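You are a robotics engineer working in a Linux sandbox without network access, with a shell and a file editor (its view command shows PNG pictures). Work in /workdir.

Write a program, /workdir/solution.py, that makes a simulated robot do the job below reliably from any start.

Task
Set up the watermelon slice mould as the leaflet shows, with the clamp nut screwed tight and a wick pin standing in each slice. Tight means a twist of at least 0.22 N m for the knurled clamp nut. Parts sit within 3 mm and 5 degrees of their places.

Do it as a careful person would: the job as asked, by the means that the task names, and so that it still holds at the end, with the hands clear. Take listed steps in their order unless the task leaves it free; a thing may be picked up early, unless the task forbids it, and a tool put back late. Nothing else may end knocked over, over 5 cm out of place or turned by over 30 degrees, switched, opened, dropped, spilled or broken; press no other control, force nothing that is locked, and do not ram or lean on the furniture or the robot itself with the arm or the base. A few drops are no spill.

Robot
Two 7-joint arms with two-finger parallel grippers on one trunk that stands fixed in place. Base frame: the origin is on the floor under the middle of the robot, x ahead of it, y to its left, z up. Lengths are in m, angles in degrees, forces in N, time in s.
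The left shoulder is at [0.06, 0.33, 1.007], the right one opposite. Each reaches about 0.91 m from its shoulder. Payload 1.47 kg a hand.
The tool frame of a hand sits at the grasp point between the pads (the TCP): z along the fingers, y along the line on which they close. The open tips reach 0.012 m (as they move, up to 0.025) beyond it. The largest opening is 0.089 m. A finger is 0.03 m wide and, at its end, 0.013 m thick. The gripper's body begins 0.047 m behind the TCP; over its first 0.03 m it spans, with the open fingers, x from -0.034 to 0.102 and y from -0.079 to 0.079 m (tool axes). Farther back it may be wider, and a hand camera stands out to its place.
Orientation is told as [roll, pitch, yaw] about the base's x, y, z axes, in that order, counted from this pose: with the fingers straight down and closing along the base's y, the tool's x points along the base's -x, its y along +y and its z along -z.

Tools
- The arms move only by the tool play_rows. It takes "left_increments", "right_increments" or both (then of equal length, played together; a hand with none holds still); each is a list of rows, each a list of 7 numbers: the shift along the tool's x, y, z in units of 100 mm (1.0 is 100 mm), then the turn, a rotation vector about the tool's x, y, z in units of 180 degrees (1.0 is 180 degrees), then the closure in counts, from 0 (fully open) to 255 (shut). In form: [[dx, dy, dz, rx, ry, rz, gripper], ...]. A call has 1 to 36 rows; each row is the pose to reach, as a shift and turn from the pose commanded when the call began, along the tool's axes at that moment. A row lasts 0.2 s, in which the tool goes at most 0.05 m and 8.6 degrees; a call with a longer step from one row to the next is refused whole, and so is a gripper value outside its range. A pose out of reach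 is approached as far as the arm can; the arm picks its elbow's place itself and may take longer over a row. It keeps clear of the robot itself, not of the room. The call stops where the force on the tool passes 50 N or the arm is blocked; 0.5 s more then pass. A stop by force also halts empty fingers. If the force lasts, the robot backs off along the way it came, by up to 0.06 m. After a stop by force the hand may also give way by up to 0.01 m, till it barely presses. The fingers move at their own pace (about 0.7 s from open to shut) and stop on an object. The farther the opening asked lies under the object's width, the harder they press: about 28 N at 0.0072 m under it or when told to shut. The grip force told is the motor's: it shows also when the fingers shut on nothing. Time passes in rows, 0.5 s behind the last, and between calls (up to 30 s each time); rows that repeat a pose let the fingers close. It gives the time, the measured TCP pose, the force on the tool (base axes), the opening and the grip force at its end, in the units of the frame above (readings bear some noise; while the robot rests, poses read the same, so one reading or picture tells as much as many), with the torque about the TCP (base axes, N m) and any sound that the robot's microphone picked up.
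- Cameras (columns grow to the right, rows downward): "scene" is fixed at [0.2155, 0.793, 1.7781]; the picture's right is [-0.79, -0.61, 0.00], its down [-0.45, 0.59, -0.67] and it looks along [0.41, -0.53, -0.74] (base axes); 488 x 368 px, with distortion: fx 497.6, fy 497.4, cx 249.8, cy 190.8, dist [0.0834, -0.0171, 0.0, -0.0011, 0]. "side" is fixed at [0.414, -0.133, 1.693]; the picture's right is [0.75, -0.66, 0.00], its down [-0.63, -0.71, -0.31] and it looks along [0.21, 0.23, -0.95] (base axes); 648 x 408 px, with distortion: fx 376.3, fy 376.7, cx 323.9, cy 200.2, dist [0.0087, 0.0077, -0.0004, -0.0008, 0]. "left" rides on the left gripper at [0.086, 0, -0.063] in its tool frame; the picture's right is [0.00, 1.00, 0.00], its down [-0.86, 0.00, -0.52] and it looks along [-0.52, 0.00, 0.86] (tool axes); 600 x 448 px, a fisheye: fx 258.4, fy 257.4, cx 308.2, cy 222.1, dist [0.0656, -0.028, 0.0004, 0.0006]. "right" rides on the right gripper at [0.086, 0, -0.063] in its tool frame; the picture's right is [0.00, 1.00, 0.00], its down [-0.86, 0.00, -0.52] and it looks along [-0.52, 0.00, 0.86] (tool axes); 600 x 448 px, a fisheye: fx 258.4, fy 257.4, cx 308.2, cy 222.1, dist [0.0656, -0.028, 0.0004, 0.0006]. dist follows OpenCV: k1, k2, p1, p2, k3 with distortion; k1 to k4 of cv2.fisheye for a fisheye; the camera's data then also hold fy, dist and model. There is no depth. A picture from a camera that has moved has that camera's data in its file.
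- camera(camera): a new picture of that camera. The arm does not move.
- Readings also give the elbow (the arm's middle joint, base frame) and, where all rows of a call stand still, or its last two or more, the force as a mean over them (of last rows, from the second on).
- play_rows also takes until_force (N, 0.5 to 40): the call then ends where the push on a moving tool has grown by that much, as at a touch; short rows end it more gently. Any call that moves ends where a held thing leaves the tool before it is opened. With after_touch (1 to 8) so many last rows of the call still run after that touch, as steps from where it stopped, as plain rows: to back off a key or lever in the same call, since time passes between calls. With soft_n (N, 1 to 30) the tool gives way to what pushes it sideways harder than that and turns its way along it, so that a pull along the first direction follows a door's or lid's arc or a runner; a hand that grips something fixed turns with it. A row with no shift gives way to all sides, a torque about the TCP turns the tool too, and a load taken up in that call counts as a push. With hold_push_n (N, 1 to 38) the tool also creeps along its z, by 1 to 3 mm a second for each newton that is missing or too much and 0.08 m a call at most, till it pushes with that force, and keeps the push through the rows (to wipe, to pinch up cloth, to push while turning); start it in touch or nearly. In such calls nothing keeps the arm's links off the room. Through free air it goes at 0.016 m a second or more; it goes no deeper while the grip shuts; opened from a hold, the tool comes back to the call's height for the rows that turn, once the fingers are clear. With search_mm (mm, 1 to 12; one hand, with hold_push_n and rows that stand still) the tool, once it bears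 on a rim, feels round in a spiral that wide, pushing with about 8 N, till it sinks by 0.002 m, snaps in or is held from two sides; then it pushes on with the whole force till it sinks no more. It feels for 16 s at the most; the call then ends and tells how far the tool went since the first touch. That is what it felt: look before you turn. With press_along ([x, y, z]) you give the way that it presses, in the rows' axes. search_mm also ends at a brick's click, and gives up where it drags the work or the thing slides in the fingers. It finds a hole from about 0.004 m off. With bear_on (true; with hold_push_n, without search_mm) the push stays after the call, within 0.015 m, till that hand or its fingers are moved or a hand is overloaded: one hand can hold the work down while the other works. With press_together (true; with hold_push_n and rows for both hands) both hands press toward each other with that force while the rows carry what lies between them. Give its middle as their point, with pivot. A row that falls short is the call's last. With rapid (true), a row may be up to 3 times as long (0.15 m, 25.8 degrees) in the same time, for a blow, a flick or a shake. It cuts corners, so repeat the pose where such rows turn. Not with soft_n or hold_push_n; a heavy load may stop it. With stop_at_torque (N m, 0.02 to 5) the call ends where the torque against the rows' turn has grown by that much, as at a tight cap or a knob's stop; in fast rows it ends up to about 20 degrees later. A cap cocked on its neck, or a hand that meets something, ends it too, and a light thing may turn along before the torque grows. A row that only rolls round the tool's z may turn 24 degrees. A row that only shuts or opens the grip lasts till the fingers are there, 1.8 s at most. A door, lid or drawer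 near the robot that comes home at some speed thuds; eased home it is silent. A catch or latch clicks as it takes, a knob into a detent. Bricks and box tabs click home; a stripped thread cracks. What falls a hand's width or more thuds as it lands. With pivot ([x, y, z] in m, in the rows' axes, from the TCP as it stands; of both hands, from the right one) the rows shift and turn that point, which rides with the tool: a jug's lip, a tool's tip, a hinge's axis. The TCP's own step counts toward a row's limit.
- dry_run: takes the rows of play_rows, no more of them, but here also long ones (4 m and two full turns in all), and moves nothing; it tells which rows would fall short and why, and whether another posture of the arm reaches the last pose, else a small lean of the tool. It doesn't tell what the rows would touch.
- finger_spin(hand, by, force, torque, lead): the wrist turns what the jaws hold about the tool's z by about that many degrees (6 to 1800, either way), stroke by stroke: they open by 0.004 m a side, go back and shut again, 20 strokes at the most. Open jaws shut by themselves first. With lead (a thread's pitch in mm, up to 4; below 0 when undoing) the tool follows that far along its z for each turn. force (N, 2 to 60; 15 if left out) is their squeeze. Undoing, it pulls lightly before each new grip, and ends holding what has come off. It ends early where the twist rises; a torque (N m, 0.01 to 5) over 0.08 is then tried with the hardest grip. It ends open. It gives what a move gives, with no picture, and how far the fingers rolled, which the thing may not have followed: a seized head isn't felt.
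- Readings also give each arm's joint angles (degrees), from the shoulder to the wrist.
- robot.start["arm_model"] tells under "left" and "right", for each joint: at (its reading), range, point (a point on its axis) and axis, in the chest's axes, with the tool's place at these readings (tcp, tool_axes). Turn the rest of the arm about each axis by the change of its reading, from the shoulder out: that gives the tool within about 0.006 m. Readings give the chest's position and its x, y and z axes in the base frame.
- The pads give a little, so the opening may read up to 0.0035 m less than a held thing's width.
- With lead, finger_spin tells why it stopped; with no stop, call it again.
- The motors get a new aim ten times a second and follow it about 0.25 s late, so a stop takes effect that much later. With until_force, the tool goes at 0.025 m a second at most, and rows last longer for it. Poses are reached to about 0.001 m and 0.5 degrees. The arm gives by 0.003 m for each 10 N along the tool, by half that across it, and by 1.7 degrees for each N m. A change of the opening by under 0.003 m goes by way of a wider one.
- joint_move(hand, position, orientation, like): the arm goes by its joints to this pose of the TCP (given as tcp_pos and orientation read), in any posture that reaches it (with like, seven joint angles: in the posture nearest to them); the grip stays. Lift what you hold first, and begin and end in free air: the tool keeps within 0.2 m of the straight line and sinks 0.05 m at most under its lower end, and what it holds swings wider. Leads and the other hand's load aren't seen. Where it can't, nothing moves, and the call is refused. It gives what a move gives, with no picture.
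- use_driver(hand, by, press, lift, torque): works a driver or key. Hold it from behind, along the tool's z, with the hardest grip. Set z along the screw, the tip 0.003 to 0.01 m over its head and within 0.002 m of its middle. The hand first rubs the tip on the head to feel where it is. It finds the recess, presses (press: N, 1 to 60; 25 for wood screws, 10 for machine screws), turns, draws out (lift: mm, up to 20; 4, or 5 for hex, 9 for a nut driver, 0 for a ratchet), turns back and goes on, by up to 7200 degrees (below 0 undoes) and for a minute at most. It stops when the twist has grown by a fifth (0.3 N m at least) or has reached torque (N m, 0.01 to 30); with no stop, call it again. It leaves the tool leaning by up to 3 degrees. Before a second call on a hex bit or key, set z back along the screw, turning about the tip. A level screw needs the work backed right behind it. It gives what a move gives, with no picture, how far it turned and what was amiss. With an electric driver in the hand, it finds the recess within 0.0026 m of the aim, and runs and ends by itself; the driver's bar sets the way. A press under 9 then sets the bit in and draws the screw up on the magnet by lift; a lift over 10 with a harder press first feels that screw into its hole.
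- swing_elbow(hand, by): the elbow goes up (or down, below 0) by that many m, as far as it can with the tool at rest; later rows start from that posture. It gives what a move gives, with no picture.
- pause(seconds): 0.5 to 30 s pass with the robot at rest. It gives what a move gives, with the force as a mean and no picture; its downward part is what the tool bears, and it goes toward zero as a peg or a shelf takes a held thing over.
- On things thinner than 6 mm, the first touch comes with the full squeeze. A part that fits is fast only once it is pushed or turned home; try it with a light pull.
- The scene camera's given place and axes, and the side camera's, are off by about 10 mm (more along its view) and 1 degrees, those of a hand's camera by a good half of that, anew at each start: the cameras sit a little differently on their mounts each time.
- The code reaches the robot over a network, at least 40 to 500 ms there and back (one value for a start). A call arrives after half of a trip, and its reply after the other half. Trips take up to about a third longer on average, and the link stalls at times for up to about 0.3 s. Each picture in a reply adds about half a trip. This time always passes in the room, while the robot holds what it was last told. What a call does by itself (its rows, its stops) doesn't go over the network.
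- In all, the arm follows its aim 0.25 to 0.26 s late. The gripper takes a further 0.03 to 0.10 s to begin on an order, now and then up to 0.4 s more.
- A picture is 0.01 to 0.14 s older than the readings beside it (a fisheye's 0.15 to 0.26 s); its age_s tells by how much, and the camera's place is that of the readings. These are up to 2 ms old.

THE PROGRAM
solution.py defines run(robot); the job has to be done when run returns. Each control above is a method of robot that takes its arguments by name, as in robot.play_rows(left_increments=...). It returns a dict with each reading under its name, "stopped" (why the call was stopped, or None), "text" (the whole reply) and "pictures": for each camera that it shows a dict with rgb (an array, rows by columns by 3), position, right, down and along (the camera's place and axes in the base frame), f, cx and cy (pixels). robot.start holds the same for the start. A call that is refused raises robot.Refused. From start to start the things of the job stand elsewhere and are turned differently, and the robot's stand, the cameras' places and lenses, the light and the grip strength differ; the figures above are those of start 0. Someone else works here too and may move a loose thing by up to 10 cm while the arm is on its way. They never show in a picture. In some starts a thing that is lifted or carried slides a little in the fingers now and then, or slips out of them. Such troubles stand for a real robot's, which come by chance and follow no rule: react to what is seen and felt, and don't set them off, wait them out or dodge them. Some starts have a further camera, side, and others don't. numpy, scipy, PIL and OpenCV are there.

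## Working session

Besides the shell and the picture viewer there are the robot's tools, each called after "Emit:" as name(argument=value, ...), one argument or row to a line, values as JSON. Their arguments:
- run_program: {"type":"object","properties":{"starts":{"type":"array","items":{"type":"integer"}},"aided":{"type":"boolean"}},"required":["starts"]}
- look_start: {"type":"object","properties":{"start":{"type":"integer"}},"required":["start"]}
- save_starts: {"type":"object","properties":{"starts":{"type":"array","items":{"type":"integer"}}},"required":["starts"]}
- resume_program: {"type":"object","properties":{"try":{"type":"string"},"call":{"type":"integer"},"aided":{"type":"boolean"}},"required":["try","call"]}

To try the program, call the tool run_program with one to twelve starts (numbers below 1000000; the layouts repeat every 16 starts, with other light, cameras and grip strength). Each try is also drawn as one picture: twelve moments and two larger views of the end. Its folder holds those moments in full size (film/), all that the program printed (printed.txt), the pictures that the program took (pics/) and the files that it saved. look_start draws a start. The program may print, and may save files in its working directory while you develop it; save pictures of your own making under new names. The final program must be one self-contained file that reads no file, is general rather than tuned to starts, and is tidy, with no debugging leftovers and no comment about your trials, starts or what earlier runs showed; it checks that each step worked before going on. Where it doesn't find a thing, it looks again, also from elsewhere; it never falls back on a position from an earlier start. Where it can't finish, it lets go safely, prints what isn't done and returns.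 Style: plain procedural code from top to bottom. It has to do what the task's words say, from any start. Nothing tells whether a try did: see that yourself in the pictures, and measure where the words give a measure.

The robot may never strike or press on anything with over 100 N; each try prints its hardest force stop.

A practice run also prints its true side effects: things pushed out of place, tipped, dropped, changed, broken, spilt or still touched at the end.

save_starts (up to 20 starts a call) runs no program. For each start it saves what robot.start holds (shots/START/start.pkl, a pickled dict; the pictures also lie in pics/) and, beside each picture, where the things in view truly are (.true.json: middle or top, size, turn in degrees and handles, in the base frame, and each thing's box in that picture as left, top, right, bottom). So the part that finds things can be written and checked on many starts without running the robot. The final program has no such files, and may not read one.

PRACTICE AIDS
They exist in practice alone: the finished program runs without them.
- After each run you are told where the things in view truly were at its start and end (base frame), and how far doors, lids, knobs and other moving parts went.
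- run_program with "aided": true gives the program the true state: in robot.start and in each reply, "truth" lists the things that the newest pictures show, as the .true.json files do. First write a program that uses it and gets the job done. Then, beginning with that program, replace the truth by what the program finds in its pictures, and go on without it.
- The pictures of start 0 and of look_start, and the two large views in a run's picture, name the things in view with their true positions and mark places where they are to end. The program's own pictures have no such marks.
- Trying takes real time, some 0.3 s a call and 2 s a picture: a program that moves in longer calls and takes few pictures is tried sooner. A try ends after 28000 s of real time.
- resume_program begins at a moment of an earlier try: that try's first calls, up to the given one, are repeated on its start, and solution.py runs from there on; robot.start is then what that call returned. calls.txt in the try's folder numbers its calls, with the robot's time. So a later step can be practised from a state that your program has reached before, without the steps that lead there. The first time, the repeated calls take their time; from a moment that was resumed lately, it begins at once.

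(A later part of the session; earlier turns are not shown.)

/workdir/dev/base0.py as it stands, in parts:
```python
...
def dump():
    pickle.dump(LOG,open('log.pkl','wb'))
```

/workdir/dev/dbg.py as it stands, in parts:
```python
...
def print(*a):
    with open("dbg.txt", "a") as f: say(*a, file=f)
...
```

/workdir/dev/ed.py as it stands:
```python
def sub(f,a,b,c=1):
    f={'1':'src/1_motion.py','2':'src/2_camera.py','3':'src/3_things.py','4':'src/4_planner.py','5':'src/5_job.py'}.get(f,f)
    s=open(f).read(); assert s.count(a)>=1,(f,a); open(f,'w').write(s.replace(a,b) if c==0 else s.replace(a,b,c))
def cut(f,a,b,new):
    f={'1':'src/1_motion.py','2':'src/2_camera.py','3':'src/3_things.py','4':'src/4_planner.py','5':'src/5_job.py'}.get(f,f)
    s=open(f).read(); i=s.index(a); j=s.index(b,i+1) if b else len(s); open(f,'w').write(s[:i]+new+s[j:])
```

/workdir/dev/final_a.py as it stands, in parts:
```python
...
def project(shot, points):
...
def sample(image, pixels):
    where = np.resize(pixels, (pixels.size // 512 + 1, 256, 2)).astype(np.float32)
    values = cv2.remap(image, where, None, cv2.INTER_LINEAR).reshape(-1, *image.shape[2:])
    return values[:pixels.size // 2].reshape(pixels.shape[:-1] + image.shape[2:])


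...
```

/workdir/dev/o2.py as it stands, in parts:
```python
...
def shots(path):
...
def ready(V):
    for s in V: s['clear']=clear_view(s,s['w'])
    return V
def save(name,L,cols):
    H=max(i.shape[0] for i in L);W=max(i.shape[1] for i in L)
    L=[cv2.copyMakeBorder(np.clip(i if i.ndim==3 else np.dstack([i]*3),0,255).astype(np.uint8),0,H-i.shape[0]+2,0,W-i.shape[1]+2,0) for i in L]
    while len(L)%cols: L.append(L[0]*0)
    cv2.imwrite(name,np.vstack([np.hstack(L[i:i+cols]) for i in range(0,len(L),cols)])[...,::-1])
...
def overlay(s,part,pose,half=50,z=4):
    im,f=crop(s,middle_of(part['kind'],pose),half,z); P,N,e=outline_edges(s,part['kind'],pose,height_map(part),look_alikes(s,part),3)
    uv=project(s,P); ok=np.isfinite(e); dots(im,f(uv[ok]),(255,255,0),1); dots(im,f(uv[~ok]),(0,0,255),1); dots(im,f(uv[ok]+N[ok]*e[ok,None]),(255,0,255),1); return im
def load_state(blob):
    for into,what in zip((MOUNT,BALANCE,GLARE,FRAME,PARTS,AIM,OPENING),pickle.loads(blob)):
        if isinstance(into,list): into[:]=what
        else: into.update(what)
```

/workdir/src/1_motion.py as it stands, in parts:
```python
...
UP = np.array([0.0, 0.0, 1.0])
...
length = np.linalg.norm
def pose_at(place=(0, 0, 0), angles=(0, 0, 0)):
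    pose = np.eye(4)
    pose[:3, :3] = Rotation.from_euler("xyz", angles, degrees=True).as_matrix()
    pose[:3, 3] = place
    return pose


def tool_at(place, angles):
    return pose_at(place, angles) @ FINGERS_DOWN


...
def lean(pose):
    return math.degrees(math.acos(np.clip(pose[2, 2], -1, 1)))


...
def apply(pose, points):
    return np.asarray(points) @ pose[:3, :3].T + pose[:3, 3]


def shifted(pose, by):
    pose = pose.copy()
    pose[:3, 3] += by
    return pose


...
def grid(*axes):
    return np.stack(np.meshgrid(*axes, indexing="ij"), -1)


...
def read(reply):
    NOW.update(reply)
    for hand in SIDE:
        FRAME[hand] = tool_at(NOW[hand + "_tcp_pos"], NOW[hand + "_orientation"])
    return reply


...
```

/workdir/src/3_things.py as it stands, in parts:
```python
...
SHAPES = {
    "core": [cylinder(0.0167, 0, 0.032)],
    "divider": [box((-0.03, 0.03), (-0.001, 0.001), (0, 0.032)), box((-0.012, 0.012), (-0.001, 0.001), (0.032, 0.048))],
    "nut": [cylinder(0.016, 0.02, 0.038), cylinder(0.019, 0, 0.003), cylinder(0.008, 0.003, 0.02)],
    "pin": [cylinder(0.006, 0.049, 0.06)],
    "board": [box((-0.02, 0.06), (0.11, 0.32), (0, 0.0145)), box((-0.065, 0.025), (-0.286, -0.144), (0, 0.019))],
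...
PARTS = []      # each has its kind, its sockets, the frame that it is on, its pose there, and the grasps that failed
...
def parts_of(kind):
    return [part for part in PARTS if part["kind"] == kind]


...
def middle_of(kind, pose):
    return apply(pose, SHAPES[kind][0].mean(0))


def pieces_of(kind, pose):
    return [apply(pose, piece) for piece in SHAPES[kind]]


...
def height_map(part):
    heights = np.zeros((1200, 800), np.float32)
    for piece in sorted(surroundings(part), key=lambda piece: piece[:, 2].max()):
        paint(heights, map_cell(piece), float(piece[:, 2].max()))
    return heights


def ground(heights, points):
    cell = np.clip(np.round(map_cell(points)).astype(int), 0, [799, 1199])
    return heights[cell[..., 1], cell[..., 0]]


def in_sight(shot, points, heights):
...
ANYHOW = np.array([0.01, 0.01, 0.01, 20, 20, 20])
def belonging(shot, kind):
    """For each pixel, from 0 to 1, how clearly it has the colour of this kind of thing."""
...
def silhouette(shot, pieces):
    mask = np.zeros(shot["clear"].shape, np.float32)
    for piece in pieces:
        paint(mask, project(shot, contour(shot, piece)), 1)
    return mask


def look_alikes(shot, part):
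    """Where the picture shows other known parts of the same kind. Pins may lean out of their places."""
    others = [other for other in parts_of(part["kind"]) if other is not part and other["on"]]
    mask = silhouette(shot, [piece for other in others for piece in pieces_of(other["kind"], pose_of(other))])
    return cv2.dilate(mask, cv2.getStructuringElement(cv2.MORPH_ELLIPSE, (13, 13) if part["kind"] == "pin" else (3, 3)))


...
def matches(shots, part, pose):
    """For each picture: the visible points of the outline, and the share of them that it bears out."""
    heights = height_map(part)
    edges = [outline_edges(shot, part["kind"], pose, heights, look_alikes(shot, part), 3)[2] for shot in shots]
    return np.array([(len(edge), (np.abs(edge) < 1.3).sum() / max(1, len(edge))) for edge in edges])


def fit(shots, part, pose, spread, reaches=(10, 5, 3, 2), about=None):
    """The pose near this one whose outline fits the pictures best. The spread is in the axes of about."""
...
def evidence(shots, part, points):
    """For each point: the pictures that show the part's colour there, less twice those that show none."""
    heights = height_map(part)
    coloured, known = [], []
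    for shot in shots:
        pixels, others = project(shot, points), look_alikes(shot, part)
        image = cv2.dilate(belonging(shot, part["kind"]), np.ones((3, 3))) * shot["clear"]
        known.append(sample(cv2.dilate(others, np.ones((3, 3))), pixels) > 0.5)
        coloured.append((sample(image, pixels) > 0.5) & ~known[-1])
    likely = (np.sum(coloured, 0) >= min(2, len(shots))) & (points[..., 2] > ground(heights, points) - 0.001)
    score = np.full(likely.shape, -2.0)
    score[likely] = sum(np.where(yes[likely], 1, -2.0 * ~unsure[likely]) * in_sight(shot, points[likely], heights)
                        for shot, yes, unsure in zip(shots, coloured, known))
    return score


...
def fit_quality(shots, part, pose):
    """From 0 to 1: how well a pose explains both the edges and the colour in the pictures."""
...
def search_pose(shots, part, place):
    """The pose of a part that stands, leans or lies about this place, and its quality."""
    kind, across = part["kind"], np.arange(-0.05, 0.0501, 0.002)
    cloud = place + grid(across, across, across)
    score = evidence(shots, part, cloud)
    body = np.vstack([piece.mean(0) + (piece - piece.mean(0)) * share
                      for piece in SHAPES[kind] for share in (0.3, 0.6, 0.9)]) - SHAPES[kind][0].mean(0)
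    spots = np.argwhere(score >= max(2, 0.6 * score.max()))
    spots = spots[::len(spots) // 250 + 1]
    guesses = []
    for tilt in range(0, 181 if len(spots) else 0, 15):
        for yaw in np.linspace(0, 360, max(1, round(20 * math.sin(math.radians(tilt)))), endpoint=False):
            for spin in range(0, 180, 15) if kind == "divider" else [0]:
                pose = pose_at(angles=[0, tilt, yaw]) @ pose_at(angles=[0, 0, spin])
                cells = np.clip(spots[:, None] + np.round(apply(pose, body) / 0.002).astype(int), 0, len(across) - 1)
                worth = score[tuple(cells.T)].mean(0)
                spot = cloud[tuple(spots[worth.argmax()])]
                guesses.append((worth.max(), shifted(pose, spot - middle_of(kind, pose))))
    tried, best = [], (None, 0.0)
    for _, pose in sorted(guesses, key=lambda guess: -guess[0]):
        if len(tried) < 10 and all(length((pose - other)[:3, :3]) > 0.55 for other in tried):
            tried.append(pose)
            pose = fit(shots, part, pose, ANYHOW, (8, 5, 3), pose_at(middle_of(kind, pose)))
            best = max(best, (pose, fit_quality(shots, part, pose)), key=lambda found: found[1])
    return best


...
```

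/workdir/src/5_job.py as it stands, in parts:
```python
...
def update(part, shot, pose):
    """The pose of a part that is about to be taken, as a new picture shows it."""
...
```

```bash
cd /workdir && grep -E "stroke|twist" runs/043_start907/dbg.txt | cut -c1-140;  grep -E "stroke|twist" runs/043_start903/dbg.txt | cut -c1-140; for r in runs/043*; do echo -n "$(grep -c '   stroke' $r/dbg.txt)/$(grep -c '   twist' $r/dbg.txt) "; done
```

```text
   stroke 210 c152 t331 err [ 0.4  0.4 -0.2] F [-1.6, 3.2, 0.6] Mz 0.02 w 0.0319
   stroke 210 c156 t343 err [ 0.1 -0.4  0.1] F [0.1, 2.6, 1.8] Mz 0.01 w 0.0315
   stroke 210 c160 t355 err [ 0.4  0.2 -0.7] F [-2.8, 3.1, 0.0] Mz 0.05 w 0.0321
   stroke 210 c164 t367 err [ 0.4 -0.3 -0.3] F [-3.6, 2.9, 1.4] Mz 0.01 w 0.0317
   stroke 210 c168 t379 err [ 0.4 -0.5  0.2] F [-3.7, 2.4, 0.3] Mz 0.03 w 0.0314
   stroke 210 c172 t390 err [ 0.6 -0.2  0.1] F [-2.9, 3.1, 0.7] Mz 0.06 w 0.0322
   stroke 210 c176 t402 err [ 0.3 -0.5 -0.2] F [-0.9, 2.8, -0.7] Mz 0.03 w 0.0316
   stroke 210 c180 t414 err [ 0.1 -0.3 -0.1] F [-2.6, 3.0, 2.0] Mz 0.03 w 0.032
   stroke 210 c184 t425 err [0.8 0.  0.6] F [-3.0, 2.8, 0.7] Mz 0.04 w 0.0318
   stroke 210 c188 t437 err [ 0.8 -0.2  0.4] F [-3.1, 3.4, 0.5] Mz 0.04 w 0.0314
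   stroke 51 c192 t446 err [0. 0. 0.] F [0.7, -0.4, -0.3] Mz -0.1 w 0.032
   twist 0.12 c197 t452 err [ 0.  -0.2  5.9] F [-4.3, 3.5, 7.2] Mz 0.13 w 0.032
   twist 0.15 c198 t453 err [ 0.  -0.1  5.9] F [-0.4, -0.8, 5.3] Mz 0.16 w 0.032
   twist 0.16 c199 t454 err [-0.1 -0.1  5.9] F [1.4, -0.3, 6.0] Mz 0.17 w 0.032
   twist 0.19 c200 t455 err [ 0.  -0.1  5.9] F [-1.5, -1.1, 5.8] Mz 0.2 w 0.032
   twist 0.18 c201 t456 err [-0.1  0.   5.8] F [1.3, 0.5, 5.6] Mz 0.19 w 0.032
   twist 0.20 c202 t457 err [0.  0.  5.8] F [-5.1, 1.6, 7.2] Mz 0.21 w 0.032
   twist 0.28 c203 t458 err [ 0.  -0.1  5.8] F [-5.2, 2.2, 6.4] Mz 0.29 w 0.032
   twist 0.27 c204 t459 err [-0.1 -0.5  5.7] F [-4.6, 1.4, 8.1] Mz 0.28 w 0.032
   twist 0.24 c205 t460 err [-0.1 -0.6  5.7] F [-3.6, 2.0, 8.0] Mz 0.25 w 0.0316
   twist 0.29 c206 t461 err [-0.2 -0.6  5.7] F [-3.0, 0.8, 6.8] Mz 0.3 w 0.0316
   twist 0.27 c207 t462 err [-0.1 -0.3  5.4] F [-2.9, 0.0, 5.9] Mz 0.28 w 0.0316
   twist 0.30 c208 t463 err [-0.1 -0.2  5.4] F [-2.5, 0.9, 5.5] Mz 0.31 w 0.0316
   twist 0.27 c209 t464 err [-0.1 -0.3  5.2] F [-1.6, -0.6, 6.3] Mz 0.28 w 0.0316
   twist 0.31 c210 t465 err [-0.1 -0.2  5.2] F [-5.7, 0.9, 7.7] Mz 0.32 w 0.0316
   twist 0.30 c211 t466 err [0.  0.1 5.1] F [-1.5, -0.7, 5.3] Mz 0.31 w 0.0316
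   twist 0.30 c212 t467 err [0.  0.1 5. ] F [-3.9, -1.0, 6.1] Mz 0.31 w 0.032
   twist 0.41 c213 t468 err [-0.1 -0.1  4.9] F [-1.5, 0.0, 5.0] Mz 0.42 w 0.032
   stroke 210 c375 t974 err [1.1 1.3 0.6] F [0.7, 4.1, 0.4] Mz 0.03 w 0.0314
   stroke 210 c379 t985 err [1.2 0.9 0.7] F [1.3, 3.9, -0.2] Mz 0.0 w 0.0318
   stroke 210 c383 t997 err [0.6 1.1 1.2] F [4.8, 1.7, 0.1] Mz 0.04 w 0.0316
   stroke 210 c387 t1008 err [1.1 1.2 0.8] F [2.5, 3.8, 0.3] Mz 0.02 w 0.032
   stroke 210 c391 t1019 err [0.5 0.9 1.1] F [5.7, 1.4, -0.5] Mz 0.06 w 0.0316
   stroke 210 c395 t1031 err [0.9 1.1 0.9] F [4.1, 3.7, -0.5] Mz 0.0 w 0.0323
   stroke 210 c399 t1043 err [0.7 0.4 1.4] F [1.8, 3.1, 0.2] Mz 0.01 w 0.0319
   stroke 210 c403 t1054 err [0.3 0.3 1.4] F [2.4, 3.3, 1.1] Mz 0.07 w 0.0318
   stroke 210 c407 t1066 err [0.5 0.9 1.2] F [1.5, 2.7, 0.3] Mz -0.01 w 0.0319
   stroke 210 c411 t1077 err [0.2 0.3 1. ] F [0.7, 2.9, -0.6] Mz 0.0 w 0.0314
   stroke 50 c415 t1084 err [0. 0. 0.] F [1.8, 0.6, -0.1] Mz -0.08 w 0.0322
   twist 0.16 c420 t1090 err [ 0.2 -0.4  4.9] F [-4.9, 1.7, 7.9] Mz 0.15 w 0.0319
   twist 0.23 c421 t1091 err [ 0.2 -0.4  4.9] F [-3.5, 1.5, 7.5] Mz 0.22 w 0.0319
   twist 0.19 c422 t1092 err [ 0.1 -0.3  4.9] F [-1.5, 0.3, 6.5] Mz 0.18 w 0.0319
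   twist 0.23 c423 t1093 err [ 0.1 -0.3  4.8] F [-1.5, 0.2, 6.3] Mz 0.22 w 0.0319
   twist 0.26 c424 t1094 err [ 0.1 -0.3  4.8] F [-2.1, 2.0, 9.5] Mz 0.25 w 0.0319
   twist 0.31 c425 t1095 err [ 0.1 -0.3  4.8] F [-0.3, 1.5, 6.3] Mz 0.3 w 0.0319
   twist 0.28 c426 t1096 err [ 0.  -0.3  4.8] F [-1.1, 0.5, 7.5] Mz 0.27 w 0.0319
   twist 0.34 c427 t1096 err [ 0.  -0.3  4.8] F [-1.2, 1.6, 6.5] Mz 0.33 w 0.0319
11/12 11/9 11/9 11/6 11/14 11/8 11/11 11/9 11/11 11/17 11/7 11/16 
```

```bash
cd /workdir && sed -n '/TROUBLE c59/,/c254/p' runs/043_start903/dbg.txt | grep -vE "^\s+\[pic" | cut -c1-190 | head -70; grep -n "\[pic" runs/043_start903/dbg.txt | sed -n '18,34p' | tr '\n' ' '; ls runs/043_start903/pics | head -50 | tr '\n' ' '
```

```text
!! TROUBLE c59 t144 [([21, 143, 26], 0.0, 54)]
  ## call 69 left hand out of reach, approached as far as the arm can: row 1
  elbow [27.4, 26.2, -20.2, 89.5, 18.4, 64.6, 99.3] [ 0.3 -0.2  0.4]
search divider [0.6569 0.2145 0.7606] 0.3047313868793059
search divider [0.8704 0.0863 0.8087] 0.20800449247207384
search divider [0.8698 0.1396 0.8012] 0.16587053258072754
search divider [0.6568 0.2105 0.7603] 0.2865804370489376
search divider [0.8702 0.082  0.8099] 0.14126726498282574
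search divider [0.6352 0.2439 0.7825] 0.23980182340963727
search divider [0.6722 0.2428 0.7813] 0.261030656524214
  ## call 136 left hand out of reach, approached as far as the arm can: row 1
  elbow [-2.5, 30.0, 15.4, 87.7, -17.2, 61.3, -104.7] [0.7 0.5 0.4]
search divider [0.6646 0.2398 0.8087] 0.2503768057486759
  ## call 150 right hand out of reach, approached as far as the arm can: row 1
  elbow [5.9, 28.2, 18.8, 86.4, -17.9, 65.5, -100.1] [0.6 0.5 0.2]
search divider [0.871  0.0476 0.8117] 0.19106071008103317
   found divider true-est [-4.9  9.1  3.8] dyaw 83.8 tilt 54 est 90.7
PLAN divider 1 c157 t447 left mat hold [ 0.  0. 24.] [ -1. -12.  96.] [  0.  35. 135.] [-15.  23.] [0.685 0.216 0.761] lean 91 (array([0.776, 0.011, 0.74 ]), 90)
  match [83.] [0.5783]
   update divider true-est [-5.3 10.3  3.8] dyaw 86.2 tilt 54 est 90.7
  match [117.] [0.3333]
Trying again: the divider is not where it was
!! TROUBLE c163 t471 [([21, 143, 26], 0.0, 54)]
search divider [0.656  0.2177 0.762 ] 0.3109508712238375
search divider [0.6632 0.2398 0.8083] 0.22164491779198944
search divider [0.6312 0.2359 0.7847] 0.3004810313171885
search divider [0.6432 0.2399 0.7937] 0.3281487156507032
  ## call 202 left hand out of reach, approached as far as the arm can: row 1
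  elbow [11.8, 35.1, 23.3, 76.4, -22.3, 70.0, -98.7] [-0.7 -0.2  1.1]
search divider [0.6563 0.2104 0.7603] 0.30104716441994156
search divider [0.6352 0.2439 0.7825] 0.5451824503548642
   found divider true-est [-0.1  1.2 -1.5] dyaw -0.1 tilt 54 est 48.8
PLAN divider 1 c227 t654 left mat hold [ 0.  0. 16.] [  1.  41. -90.] [ 0.  0. 45.] [-15.  21.] [0.656 0.204 0.751] lean 49 (array([0.582, 0.311, 0.74 ]), 90)
  match [143.] [0.7552]
   update divider true-est [-0.1  1.  -1.5] dyaw 1.0 tilt 54 est 48.8
  match [167.] [0.7365]
   update divider true-est [-0.   1.6 -1.5] dyaw 2.1 tilt 54 est 48.8
   at c233 t680 err [1.1 0.1 0.7] F [1.0, -0.1, -0.7] Mz 0.01 w 0.0692
   pressed c234 t682 err [ 1.1 -0.1  0.5] F [-0.4, 1.1, -0.6] Mz 0.04 w 0.0692
   shut c235 t683 err [0.2 0.3 0.1] F [-2.4, 0.8, 1.4] Mz -0.02 w 0.06
   lifted divider true-est [ 0.2  2.  -1.3] dyaw 2.1 tilt 55 est 48.9
   down 2.9 c239 t696 err [1.  0.1 0. ] F [-0.3, 0.4, -0.3] Mz 0.0 w 0.06
search divider [0.5675 0.2968 0.7498] 0.921875
   found divider true-est [ 0.3 -0.1  0.3] dyaw 0.7 tilt 90 est 90.0
PLAN divider 1 c254 t729 left over hold [ 0.  0. 16.] [  -0.   -0. -135.] - [15. 21.] [0.583 0.311 0.74 ] lean 90 
50:  [pic 17 left] 58:  [pic 18 scene] 60:  [pic 19 left] 61:  [pic 20 left] 62:  [pic 21 left] 65:  [pic 22 left] 66:  [pic 23 left] 67:  [pic 24 left] 69:  [pic 25 left] 70:  [pic 26 left] 71:  [pic 27 left] 73:  [pic 28 left] 74:  [pic 29 left] 75:  [pic 30 left] 77:  [pic 31 left] 78:  [pic 32 left] 79:  [pic 33 left] 000_left.json 000_left.png 000_right.json 000_right.png 000_scene.json 000_scene.png 000_side.json 000_side.png 007_left.json 007_left.png 008_right.json 008_right.png 012_right.json 012_right.png 014_right.json 014_right.png 017_right.json 017_right.png 019_right.json 019_right.png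 022_right.json 022_right.png 028_left.json 028_left.png 030_left.json 030_left.png 033_left.json 033_left.png 035_left.json 035_left.png 038_left.json 038_left.png 044_left.json 044_left.png 047_left.json 047_left.png 050_left.json 050_left.png 059_left.json 059_left.png 065_left.json 065_left.png 068_left.json 068_left.png 075_scene.json 075_scene.png 080_left.json 080_left.png 083_left.json 083_left.png 
```

```bash
cd /workdir && python3 - <<'E'
import pickle,numpy as np,cv2
L=pickle.load(open('runs/043_start903/log.pkl','rb'))
sn=[d for t,d in L if t.startswith('snap')]
ims=[list(sn[i]['pictures'].values())[0]['rgb'] for i in (19,20,21,22,23,24)]
ims=[im[60:400,100:500] for im in ims]
m=np.vstack([np.hstack(ims[:3]),np.hstack(ims[3:])])
cv2.imwrite('v/a.png',m[:,:,::-1])
E
```

```text
(no output)
```

View /workdir/v/a.png

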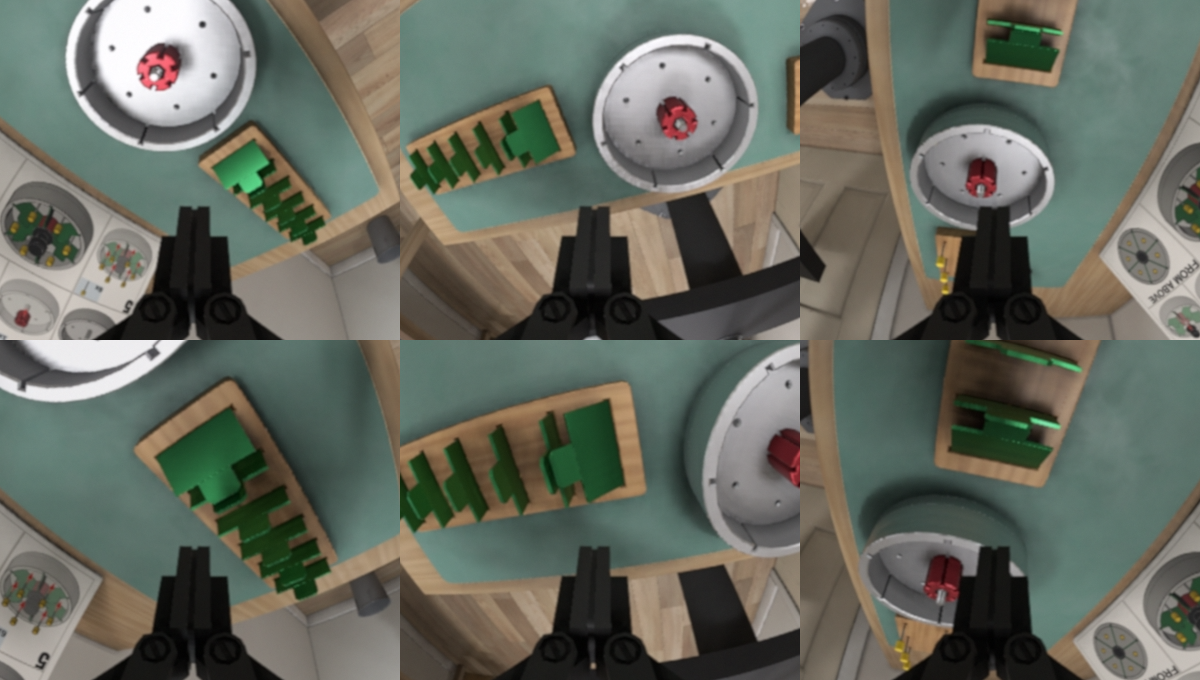

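```bash
cd /workdir && ls dev/o*.py dev/off.py && cat dev/off.py && sed -n 1,40p dev/o2.py
```

```text
dev/o1.py
dev/o2.py
dev/off.py
dev/off.py
import pickle,numpy as np,cv2
from scipy.spatial.transform import Rotation as Rot
from scipy.optimize import least_squares
from scipy.ndimage import map_coordinates,gaussian_filter
np.set_printoptions(precision=4,suppress=True,linewidth=200)
R0=np.diag([-1.,1,-1])
CAMP=np.array([0.086,0,-0.063]); a=np.radians(31.17)
CAMR=np.array([[0,1,0],[-np.cos(a),0,-np.sin(a)],[-np.sin(a),0,np.cos(a)]]).T
def views(path):
    L=pickle.load(open(path,'rb')); last={}; out=[]
    for tag,r in L:
        last.update(r)
        if tag.startswith('snap'):
            for c,p in r['pictures'].items():
                v=dict(p); v['hand']=c; v['tag']=tag
                v['C']=Rot.from_matrix(np.array([p['right'],p['down'],p['along']]).T).as_matrix(); v['c']=np.array(p['position'])
                if c in('left','right'):
                    v['p']=np.array(last[c+'_tcp_pos']); v['R']=Rot.from_euler('xyz',last[c+'_orientation'],degrees=True).as_matrix()@R0
                    v['q']=np.array(last[c+'_joint angles']); v['w']=last[c+'_grip_width']
                v['truth']=r.get('truth',last.get('truth'))
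                out.append(v)
    return out
def proj(v,P,c=None,C=None):
    c=v['c'] if c is None else c; C=v['C'] if C is None else C
    X=(np.asarray(P)-c)@C; r=np.hypot(X[...,0],X[...,1])+1e-12; t=np.arctan2(r,X[...,2]); k=v['dist']
    s=t*(1+k[0]*t**2+k[1]*t**4+k[2]*t**6+k[3]*t**8)/r
    return np.stack([v['cx']+v['f']*s*X[...,0],v['cy']+v['fy']*s*X[...,1]],-1)
def rect(v,ctr,z,half,res,c=None,C=None,img=None):
    g=np.arange(-half,half+res/2,res); X,Y=np.meshgrid(g,g,indexing='ij')
    uv=proj(v,np.stack([ctr[0]+X,ctr[1]+Y,X*0+z],-1),c,C).astype(np.float32)
    return cv2.remap(v['rgb'] if img is None else img,uv[...,0],uv[...,1],cv2.INTER_CUBIC)
import glob,pickle,time,sys
for f in sorted(glob.glob('src/[0-9]_*.py')): exec(open(f).read())
np.set_printoptions(precision=4,suppress=True,linewidth=200)
def shots(path):
    L=pickle.load(open(path,'rb')); last={}; out=[]
    for n,(tag,r) in enumerate(L):
        last.update(r)
        if tag.startswith('snap'):
            for c,p in r['pictures'].items():
                if c in SIDE:
                    s=dict(p,hand=c,tool=tool_at(last[c+'_tcp_pos'],last[c+'_orientation']),rgb=p['rgb'] if 'LEAN' in globals() else p['rgb'].astype(np.float32),tag=tag,truth=last.get('truth'),n=n,w=last[c+'_grip_width'],
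                           tools={h:tool_at(last[h+'_tcp_pos'],last[h+'_orientation']) for h in SIDE},time=last['time'],state=r.get('state'))
                    out.append(s)
    return out
def ready(V):
    for s in V: s['clear']=clear_view(s,s['w'])
    return V
def save(name,L,cols):
    H=max(i.shape[0] for i in L);W=max(i.shape[1] for i in L)
    L=[cv2.copyMakeBorder(np.clip(i if i.ndim==3 else np.dstack([i]*3),0,255).astype(np.uint8),0,H-i.shape[0]+2,0,W-i.shape[1]+2,0) for i in L]
    while len(L)%cols: L.append(L[0]*0)
    cv2.imwrite(name,np.vstack([np.hstack(L[i:i+cols]) for i in range(0,len(L),cols)])[...,::-1])
def crop(s,c,half,z=3,img=None):
    u,v=project(s,np.array(c)).round().astype(int); im=s['rgb'] if img is None else img
    M=np.float32([[z,0,-(u-half)*z],[0,z,-(v-half)*z]])
    return np.clip(cv2.warpAffine(im,M,(2*half*z,2*half*z),flags=cv2.INTER_CUBIC),0,255).astype(np.uint8),lambda uv:(uv-[u-half,v-half])*z
def dots(im,uv,col,r=1):
    for u,v in np.reshape(uv,(-1,2)): cv2.circle(im,(int(round(u*16)),int(round(v*16))),int(r*16),col,-1,cv2.LINE_AA,4)
def truths(s,name): return [t for t in s['truth'] if name in t['name']]
def reset():
    for h in SIDE: MOUNT[h]=np.zeros(6); BALANCE[h]=np.ones(3)
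    GLARE['rim']=0.
def tpose(t): return pose_at([*t['centre'][:2],t['foot_top_z'][0]],[0,0,t['yaw']])
def setup(k):
    C=pickle.load(open('v/cal.pkl','rb'))[k]; MOUNT.update(C[0]); BALANCE.update(C[1]); GLARE.update(C[2])
    FRAME.update(pan=C[3],board=C[3],room=np.eye(4)); PARTS[:]=[dict(kind=kd,on='board',pose=p) for kd in STORES for p in STORES[kd]]
def overlay(s,part,pose,half=50,z=4):
    im,f=crop(s,middle_of(part['kind'],pose),half,z); P,N,e=outline_edges(s,part['kind'],pose,height_map(part),look_alikes(s,part),3)
    uv=project(s,P); ok=np.isfinite(e); dots(im,f(uv[ok]),(255,255,0),1); dots(im,f(uv[~ok]),(0,0,255),1); dots(im,f(uv[ok]+N[ok]*e[ok,None]),(255,0,255),1); return im
def load_state(blob):
```

```bash
cd /workdir && sed -n 40,50p dev/o2.py; cat > dev/r1.py <<'E'
exec(open('dev/o2.py').read())
def dbg(*a): pass
V=shots('runs/043_start903/log.pkl')
idx=[i for i,s in enumerate(V) if s['time']>144][:75]
print(idx[0],[(i,int(V[i]['time'])) for i in idx][:9])
close=ready(V[idx[3]:idx[6]])
load_state(close[0]['state'])
part=PARTS[1]; print(part['on'])
t=[t for t in close[0]['truth'] if 'divider' in t['name']]; print([(x['centre'],x['tilt']) for x in t])
c=np.array([x for x in t if x['tilt']>30][0]['centre'])
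true=pose_at(c,[-54,0,0])@pose_at(-0.024*UP)
t0=time.time(); p,q=search_pose(close,part,np.array([0.6569,0.2145,0.7606])); print(q,p,time.time()-t0)
print('true',fit_quality(close,part,true),matches(close,part,true))
f=fit(close,part,true,ANYHOW,(8,5,3),pose_at(middle_of('divider',true))); print('fit',fit_quality(close,part,f),lean(f),matches(close,part,f))
save('v/a.png',[overlay(s,part,x) for x in (p,true,f) for s in close],3)
E
python3 dev/r1.py
```

```text
def load_state(blob):
    for into,what in zip((MOUNT,BALANCE,GLARE,FRAME,PARTS,AIM,OPENING),pickle.loads(blob)):
        if isinstance(into,list): into[:]=what
        else: into.update(what)
18 [(18, 151), (19, 156), (20, 161), (21, 171), (22, 175), (23, 180), (24, 196), (25, 202), (26, 208)]
None
[([0.655, 0.385, 0.763], 0), ([0.655, 0.349, 0.763], 0), ([0.655, 0.313, 0.763], 0), ([0.655, 0.277, 0.763], 0), ([0.655, 0.243, 0.763], 6), ([0.656, 0.223, 0.765], 54)]
0.25684577478826426 [[ 0.9933 -0.049   0.1045  0.6527]
 [ 0.0358 -0.7296 -0.6829  0.2368]
 [ 0.1097  0.6821 -0.723   0.7863]
 [ 0.      0.      0.      1.    ]] 4.034109354019165
true 0.8915319374503048 [[126.       0.9603]
 [158.       0.9684]
 [137.       0.9562]]
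fit 0.8967911594830371 53.98386901612301 [[127.       0.9921]
 [150.       0.9533]
 [136.       0.9632]]
```

```bash
cd /workdir && df -h . | tail -1; for f in $(grep -l "search divider" runs/*/dbg.txt); do d=$(dirname $f); [ -f $d/log.pkl ] && echo "$d $(grep -E 'search divider' $f | awk '{printf "%.2f ", $NF}') | $(grep 'found divider' $f | grep -o 'tilt.*' | tr '\n' ';')"; done | cut -c1-230
```

```text
/dev/vda        252G   11G   71G  14% /
runs/026_start400 0.83  | tilt 0 est 0.3;
runs/027_start431 0.93  | tilt 90 est 90.0;
runs/032_start602 0.93  | tilt 90 est 90.0;
runs/033_start621 0.82 0.93 0.93 0.91 0.91  | tilt 29 est 29.2;tilt 90 est 90.0;tilt 90 est 90.0;tilt 90 est 90.0;tilt 101 est 101.6;
runs/033_start624 0.90 0.92 0.90 0.91 0.91  | tilt 90 est 90.0;tilt 90 est 90.0;tilt 90 est 90.0;tilt 90 est 90.0;tilt 90 est 90.0;
runs/033_start625 0.17 0.90 0.91 0.89 0.89 0.90 0.88 0.90 0.89 0.91 0.90 0.90 0.90 0.90 0.90 0.90 0.90 0.91 0.89 0.90  | tilt 106 est 107.3;tilt 106 est 107.6;tilt 106 est 107.5;tilt 106 est 107.3;tilt 106 est 106.9;tilt 106 est 1
runs/033_start627 0.81 0.91 0.90 0.89 0.90  | tilt 114 est 115.2;tilt 90 est 90.0;tilt 90 est 90.0;tilt 90 est 90.0;tilt 90 est 90.0;
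runs/037_start625 0.25 0.90 0.94 0.93 0.93 0.93 0.92 0.92 0.92 0.92  | tilt 45 est 42.7;tilt 90 est 90.0;tilt 90 est 90.0;tilt 90 est 90.0;tilt 90 est 90.0;tilt 44 est 41.7;tilt 90 est 90.0;tilt 90 est 90.0;tilt 90 est 90.0;
runs/037_start630 0.35 0.37 0.15 0.89 0.92 0.93 0.92  | tilt 120 est 121.8;tilt 90 est 90.0;tilt 90 est 90.0;tilt 90 est 90.0;
runs/043_start901 0.75  | tilt 1 est 0.0;
runs/043_start903 0.30 0.21 0.17 0.29 0.14 0.24 0.26 0.25 0.19 0.31 0.22 0.30 0.33 0.30 0.55 0.92  | tilt 54 est 90.7;tilt 54 est 48.8;tilt 90 est 90.0;
```

```bash
cd /workdir && cat > dev/r2.py <<'E'
# collect search cases
import re,glob,os,pickle,numpy as np
cases=[]
for f in sorted(glob.glob('runs/0[2-9]*/dbg.txt')):
    d=os.path.dirname(f); T=open(f).read()
    if int(d[5:8])<26 or not os.path.exists(d+'/log.pkl') or not re.search('search (divider|nut|core)',T): continue
    pics=[]; want=[]
    for l in T.split('\n'):
        m=re.match(r'\s+\[pic (\d+) (left|right)',l)
        if m: pics.append(int(m[1]))
        m=re.match(r'search (divider|nut|core) \[(.*)\] (\S+)',l)
        if m and len(pics)>14: want.append((m[1],np.array(m[2].split(),float),float(m[3]),pics[-3:]))
    if not want: continue
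    L=pickle.load(open(d+'/log.pkl','rb')); last={}; S=[]
    for tag,r in L:
        last.update(r)
        if tag.startswith('snap'):
            c,p=list(r['pictures'].items())[0]
            S.append(dict(p,hand=c,pos=last.get(c+'_tcp_pos'),ori=last.get(c+'_orientation'),w=last.get(c+'_grip_width'),state=r.get('state'),truth=last.get('truth')))
    seen=[]
    for kind,place,q,ix in want:
        if q>0.5 and any(k==kind and np.linalg.norm(place-p)<0.01 for k,p in seen): continue
        seen.append((kind,place))
        cases.append(dict(run=d[5:],kind=kind,place=place,q=q,shots=[S[i] for i in ix]))
    del L
pickle.dump(cases,open('v/cases.pkl','wb')); print(len(cases),{k:sum(c['kind']==k for c in cases) for k in ('divider','nut','core')})
E
python3 dev/r2.py
cat > dev/r3.py <<'E'
exec(open('dev/o2.py').read())
def dbg(*a): pass
if len(sys.argv)>2: exec(open(sys.argv[2]).read())
out=[]
for n,c in enumerate(pickle.load(open('v/cases.pkl','rb'))):
    if c['kind'] not in sys.argv[1]: continue
    close=ready([dict(s,rgb=s['rgb'].astype(np.float32),tool=tool_at(s['pos'],s['ori'])) for s in c['shots']])
    load_state(close[-1]['state'])
    P=[p for p in parts_of(c['kind']) if p['on'] is None]
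    if not P: continue
    t0=time.time(); p,q=search_pose(close,P[0],c['place']); dt=time.time()-t0
    e=''
    T=[t for t in (close[-1]['truth'] or []) if c['kind'] in t['name'].split()]
    if T and p is not None:
        ctr=apply(p,{'divider':.024,'core':.016,'nut':.019}[c['kind']]*UP); t=min(T,key=lambda t:length(t['centre']-ctr)); e='err %.0f tilt %d/%.0f'%(1000*length(t['centre']-ctr),t['tilt'],lean(p))
    print(n,c['run'],c['kind'],'was %.2f now %.2f'%(c['q'],q),e,'%.1fs'%dt,flush=True)
E
python3 dev/r3.py divider > v/r3a.txt; cat v/r3a.txt
```

```text
83 {'divider': 38, 'nut': 12, 'core': 33}
1 027_start431 divider was 0.93 now 0.93 err 1 tilt 90/89 4.7s
2 032_start602 divider was 0.93 now 0.92 err 0 tilt 90/89 4.2s
6 033_start621 divider was 0.82 now 0.82 err 1 tilt 29/29 4.8s
7 033_start621 divider was 0.93 now 0.93 err 0 tilt 90/90 5.7s
8 033_start621 divider was 0.93 now 0.93 err 1 tilt 90/90 5.4s
9 033_start621 divider was 0.91 now 0.91 err 1 tilt 101/102 5.5s
17 033_start624 divider was 0.90 now 0.90 err 0 tilt 90/89 5.7s
18 033_start624 divider was 0.91 now 0.91 err 0 tilt 90/90 5.6s
19 033_start624 divider was 0.91 now 0.91 err 1 tilt 90/88 5.3s
20 033_start625 divider was 0.17 now 0.90 err 1 tilt 106/107 6.1s
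22 033_start627 divider was 0.81 now 0.21 err 7 tilt 114/103 4.6s
23 033_start627 divider was 0.90 now 0.90 err 1 tilt 90/90 6.0s
45 037_start625 divider was 0.25 now 0.26 err 9 tilt 45/99 6.9s
46 037_start625 divider was 0.94 now 0.94 err 0 tilt 90/90 6.3s
47 037_start625 divider was 0.93 now 0.93 err 0 tilt 90/89 6.2s
48 037_start625 divider was 0.93 now 0.93 err 0 tilt 90/90 7.0s
49 037_start625 divider was 0.93 now 0.93 err 1 tilt 90/90 7.0s
50 037_start625 divider was 0.92 now 0.92 err 0 tilt 90/91 6.4s
53 037_start630 divider was 0.35 now 0.69 err 1 tilt 120/121 5.8s
54 037_start630 divider was 0.37 now 0.39 err 230 tilt 0/125 6.0s
55 037_start630 divider was 0.15 now 0.24 err 231 tilt 0/17 5.3s
56 037_start630 divider was 0.92 now 0.93 err 0 tilt 90/91 7.5s
66 043_start901 divider was 0.75 now 0.78 err 1 tilt 1/1 6.1s
67 043_start903 divider was 0.30 now 0.26 err 5 tilt 54/136 6.3s
68 043_start903 divider was 0.21 now 0.21 err 265 tilt 54/85 6.1s
69 043_start903 divider was 0.17 now 0.16 err 285 tilt 54/85 5.3s
70 043_start903 divider was 0.29 now 0.24 err 11 tilt 54/150 5.2s
71 043_start903 divider was 0.14 now 0.22 err 261 tilt 54/72 5.6s
72 043_start903 divider was 0.24 now 0.28 err 23 tilt 54/91 6.5s
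73 043_start903 divider was 0.26 now 0.21 err 9 tilt 54/53 6.9s
74 043_start903 divider was 0.25 now 0.20 err 13 tilt 54/138 6.6s
75 043_start903 divider was 0.19 now 0.19 err 293 tilt 54/21 6.3s
76 043_start903 divider was 0.31 now 0.31 err 11 tilt 54/92 7.0s
77 043_start903 divider was 0.22 now 0.22 err 12 tilt 54/104 6.3s
78 043_start903 divider was 0.30 now 0.32 err 4 tilt 54/48 6.2s
79 043_start903 divider was 0.33 now 0.29 err 9 tilt 54/123 6.4s
80 043_start903 divider was 0.30 now 0.26 err 10 tilt 54/28 6.8s
81 043_start903 divider was 0.92 now 0.92 err 1 tilt 90/90 6.8s
```

```bash
cd /workdir && cat > dev/r4.py <<'E'
def evidence(shots, part, points):
    heights = height_map(part)
    coloured, known = [], []
    for shot in shots:
        pixels, others = project(shot, points), look_alikes(shot, part)
        image = cv2.dilate(belonging(shot, part["kind"]), np.ones((3, 3))) * shot["clear"]
        known.append(sample(cv2.dilate(others, np.ones((3, 3))), pixels) > 0.5)
        coloured.append(sample(image, pixels) > 0.5)
    likely = (np.sum(coloured, 0) >= min(2, len(shots))) & (points[..., 2] > ground(heights, points) - 0.001)
    score = np.full(likely.shape, -2.0)
    score[likely] = sum(np.where(yes[likely], 1, -2.0) * ~unsure[likely] * in_sight(shot, points[likely], heights)
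                        for shot, yes, unsure in zip(shots, coloured, known))
    return score

def search_pose(shots, part, place):
    kind, across = part["kind"], np.arange(-0.05, 0.0501, 0.002)
    cloud = place + grid(across, across, across)
    score = evidence(shots, part, cloud)
    body = np.vstack([piece.mean(0) + (piece - piece.mean(0)) * share
                      for piece in SHAPES[kind] for share in (0.3, 0.6, 0.9)]) - SHAPES[kind][0].mean(0)
    spots = np.argwhere(score >= max(2, 0.6 * score.max()))
    spots = spots[::len(spots) // 250 + 1]
    guesses = []
    for tilt in range(0, 181 if len(spots) else 0, 15):
        for yaw in np.linspace(0, 360, max(1, round(20 * math.sin(math.radians(tilt)))), endpoint=False):
            for spin in range(0, 180, 15) if kind == "divider" else [0]:
                pose = pose_at(angles=[0, tilt, yaw]) @ pose_at(angles=[0, 0, spin])
                cells = np.clip(spots[:, None] + np.round(apply(pose, body) / 0.002).astype(int), 0, len(across) - 1)
                worth = score[tuple(cells.T)].mean(0)
                spot = cloud[tuple(spots[worth.argmax()])]
                guesses.append((worth.max(), shifted(pose, spot - middle_of(kind, pose))))
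    gains = [(2 * belonging(shot, kind) - 1) * shot["clear"] * (1 - look_alikes(shot, part)) for shot in shots]
    def cover(pose):
        return sum((silhouette(shot, pieces_of(kind, pose)) * gain).sum() for shot, gain in zip(shots, gains))
    guesses = [pose for _, pose in sorted(guesses, key=lambda guess: -guess[0])[:300]]
    tried, best = [], (None, 0.0)
    for pose in sorted(guesses, key=cover, reverse=True):
        if len(tried) < 10 and all(length((pose - other)[:3, :3]) > 0.55 for other in tried):
            tried.append(pose)
            pose = fit(shots, part, pose, ANYHOW, (8, 5, 3), pose_at(middle_of(kind, pose)))
            best = max(best, (pose, fit_quality(shots, part, pose)), key=lambda found: found[1])
    return best
E
(python3 dev/r3.py divider dev/r4.py > v/r3b.txt &  python3 dev/r3.py core,nut > v/r3c.txt; wait); awk '$7<0.85 || $5<0.85' v/r3b.txt; wc -l v/r3b.txt;  awk '$7<0.7 || $5<0.7' v/r3c.txt
```

```text
6 033_start621 divider was 0.82 now 0.82 err 1 tilt 29/29 7.7s
20 033_start625 divider was 0.17 now 0.90 err 1 tilt 106/107 9.0s
22 033_start627 divider was 0.81 now 0.82 err 1 tilt 114/115 7.4s
45 037_start625 divider was 0.25 now 0.92 err 1 tilt 45/43 7.2s
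53 037_start630 divider was 0.35 now 0.90 err 1 tilt 120/122 6.8s
54 037_start630 divider was 0.37 now 0.24 err 223 tilt 0/156 6.6s
55 037_start630 divider was 0.15 now 0.30 err 229 tilt 0/22 9.2s
66 043_start901 divider was 0.75 now 0.78 err 1 tilt 1/1 6.5s
67 043_start903 divider was 0.30 now 0.87 err 1 tilt 54/53 6.5s
68 043_start903 divider was 0.21 now 0.15 err 256 tilt 54/22 6.5s
69 043_start903 divider was 0.17 now 0.22 err 265 tilt 54/19 7.7s
70 043_start903 divider was 0.29 now 0.86 err 1 tilt 54/53 6.2s
71 043_start903 divider was 0.14 now 0.15 err 257 tilt 54/168 7.5s
72 043_start903 divider was 0.24 now 0.82 err 0 tilt 54/53 6.7s
73 043_start903 divider was 0.26 now 0.84 err 1 tilt 54/53 6.8s
74 043_start903 divider was 0.25 now 0.83 err 1 tilt 54/53 8.3s
75 043_start903 divider was 0.19 now 0.17 err 288 tilt 54/109 5.4s
76 043_start903 divider was 0.31 now 0.90 err 1 tilt 54/54 7.5s
77 043_start903 divider was 0.22 now 0.83 err 2 tilt 54/55 9.2s
78 043_start903 divider was 0.30 now 0.85 err 1 tilt 54/54 7.1s
79 043_start903 divider was 0.33 now 0.85 err 1 tilt 54/52 5.3s
80 043_start903 divider was 0.30 now 0.86 err 1 tilt 54/53 5.5s
38 v/r3b.txt
11 033_start621 nut was 0.65 now 0.65 err 1 tilt 95/96 4.0s
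12 033_start621 nut was 0.55 now 0.54 err 1 tilt 95/96 3.1s
13 033_start621 nut was 0.61 now 0.61 err 0 tilt 95/95 3.8s
15 033_start623 nut was 0.51 now 0.49 err 1 tilt 129/129 4.0s
16 033_start623 nut was 0.66 now 0.65 err 1 tilt 95/95 4.0s
26 034_start650 core was 0.70 now 0.69 err 1 tilt 0/179 2.6s
60 040_start805 core was 0.65 now 0.65 err 1 tilt 0/1 2.7s
```

```bash
cd /workdir && python3 - <<'E'
exec(open('dev/ed.py').read())
sub('3','''        coloured.append((sample(image, pixels) > 0.5) & ~known[-1])
''','''        coloured.append(sample(image, pixels) > 0.5)
''')
sub('3','''    score[likely] = sum(np.where(yes[likely], 1, -2.0 * ~unsure[likely]) * in_sight(shot, points[likely], heights)
''','''    score[likely] = sum(np.where(yes, 1, -2.0)[likely] * ~unsure[likely] * in_sight(shot, points[likely], heights)
''')
sub('3','''    """The pose of a part that stands, leans or lies about this place, and its quality."""
''','''    """The pose of a part that stands, leans or lies about this place, and its quality."""
    def cover(pose):
        return sum((silhouette(shot, pieces_of(kind, pose)) * gain).sum() for shot, gain in zip(shots, gains))

''')
sub('3','''    tried, best = [], (None, 0.0)
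    for _, pose in sorted(guesses, key=lambda guess: -guess[0]):
''','''    guesses = [pose for _, pose in sorted(guesses, key=lambda guess: -guess[0])[:300]]
    gains = [(2 * belonging(shot, kind) - 1) * shot["clear"] * (1 - look_alikes(shot, part)) for shot in shots]
    tried, best = [], (None, 0.0)
    for pose in sorted(guesses, key=cover, reverse=True):
''')
E
python3 dev/r3.py core,nut > v/r3d.txt; paste <(cut -d' ' -f1-3,7,9,11 v/r3c.txt) <(cut -d' ' -f7,9,11,12 v/r3d.txt) | awk '{d=$4-$7; if (d>0.02||d<-0.02||$7<0.6) print}'; wc -l v/r3d.txt; grep -n "search_pose\|search_pin" dev/*.py | cut -c1-120 | head
```

```text
12 033_start621 nut 0.54 1 95/96	0.54 1 95/96 6.7s
15 033_start623 nut 0.49 1 129/129	0.50 1 129/129 6.7s
52 037_start628 core 0.76 1 0/180	0.73 0 0/180 2.8s
45 v/r3d.txt
dev/final_a.py:813:def search_pose(shots, part, place):
dev/final_a.py:855:def search_pin(shots, part, place):
dev/final_a.py:1206:            pose, quality = (search_pin if part["kind"] == "pin" else search_pose)(close, part, plac
dev/k2.py:9:    pose,q=search_pin(V,part[0],c['place'])
dev/k5.py:1:def search_pin(shots, part, place):
dev/k7.py:7:    t0=time.time(); pose,q=search_pin(V,part,c['place']); note_pose(part,'room',pose); t1=time.time()
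dev/r1.py:12:t0=time.time(); p,q=search_pose(close,part,np.array([0.6569,0.2145,0.7606])); print(q,p,time.time()-t0)
dev/r3.py:11:    t0=time.time(); p,q=search_pose(close,P[0],c['place']); dt=time.time()-t0
dev/r4.py:15:def search_pose(shots, part, place):
```

```bash
cd /workdir && cat dev/x7.py; for r in runs/0{26,27,28,29,30,31,32,34,35,36,38,40,43}_start*; do [ -f $r/dbg.txt ] && awk -v r=${r#runs/} '/^PLAN/{k=$2" "$3} /Trying again.*left the tool/{s=$6; getline; while($0!~/TROUBLE/ && (getline)>0); print r,k,"row",s,$0}' $r/dbg.txt; done | cut -c1-150; ls -d runs/0{26,27,28,29,30,31,32,34,35,36,38,40,43}_start* | wc -l
```

```text
# ---- one deliberate drop over the pan
put_in0=put_in; WHICH=[9,10,12,13,7,7,3,5,6,8,11]
def put_in(part,plan):
    if "rng" not in DEV:
        s=LOG[0][1]; DEV["rng"]=np.random.default_rng(int(abs(s["left_elbow"][0]*1e4+s["right_elbow"][1]*1e5+s["left_tcp_pos"][2]*1e6)))
        DEV["victim"]=int(DEV["rng"].choice(WHICH)); print("DROP plan",DEV["victim"])
    rng=DEV["rng"]; hand,kind=plan["hand"],part["kind"]
    if DEV["victim"] is not None and part is PARTS[DEV["victim"]]:
        DEV["victim"]=None
        end=raised(plan["end"]@inverse(part["pose"]),carrying_height(kind))
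        off=rng.uniform(0.025,0.06)*level(rng.uniform(0,360)); end=shifted(end,(FRAME["pan"][:3,3]+off-plan["end"][:3,3])*[1,1,0])
        go(hand,drawn_in(hand,end),height=carrying_height(kind)); move(hand,opening=plan["hold"]["coming"]+0.006); call("pause",seconds=1.5)
        print("DROP",kind,(off*1000).round()); raise Setback("dropped")
    put_in0(part,plan)
027_start423 core 0 row 7 !! TROUBLE c68 t177 [([-71, 213, 16], -141.0, 0)]
028_start511 core 0 row 7 !! TROUBLE c44 t122 [([124, -192, 16], -57.0, 0)]
029_start513 divider 5 row 22 !! TROUBLE c197 t409 [([-40, 5, 22], 85.0, 102)]
029_start513 pin 12 row 7 !! TROUBLE c407 t873 []
029_start515 divider 5 row 10 !! TROUBLE c131 t308 [([10, 178, 15], 5.0, 90)]
035_start667 core 0 row 2 !! TROUBLE c78 t229 [([-55, 118, 17], 0.0, 90)]
040_start803 pin 9 row 3 !! TROUBLE c236 t536 []
040_start808 pin 13 row 2 !! TROUBLE c302 t658 []
043_start899 core 0 row 12 !! TROUBLE c44 t114 [([-31, 90, 16], 87.0, 0)]
043_start901 core 0 row 10 !! TROUBLE c44 t118 [([120, 178, 16], 43.0, 0)]
043_start901 divider 5 row 7 !! TROUBLE c146 t311 []
043_start903 divider 1 row 7 !! TROUBLE c59 t144 [([21, 143, 26], 0.0, 54)]
043_start903 pin 13 row 12 !! TROUBLE c511 t1283 [([-34, -115, 6], -55.0, 90)]
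91
```

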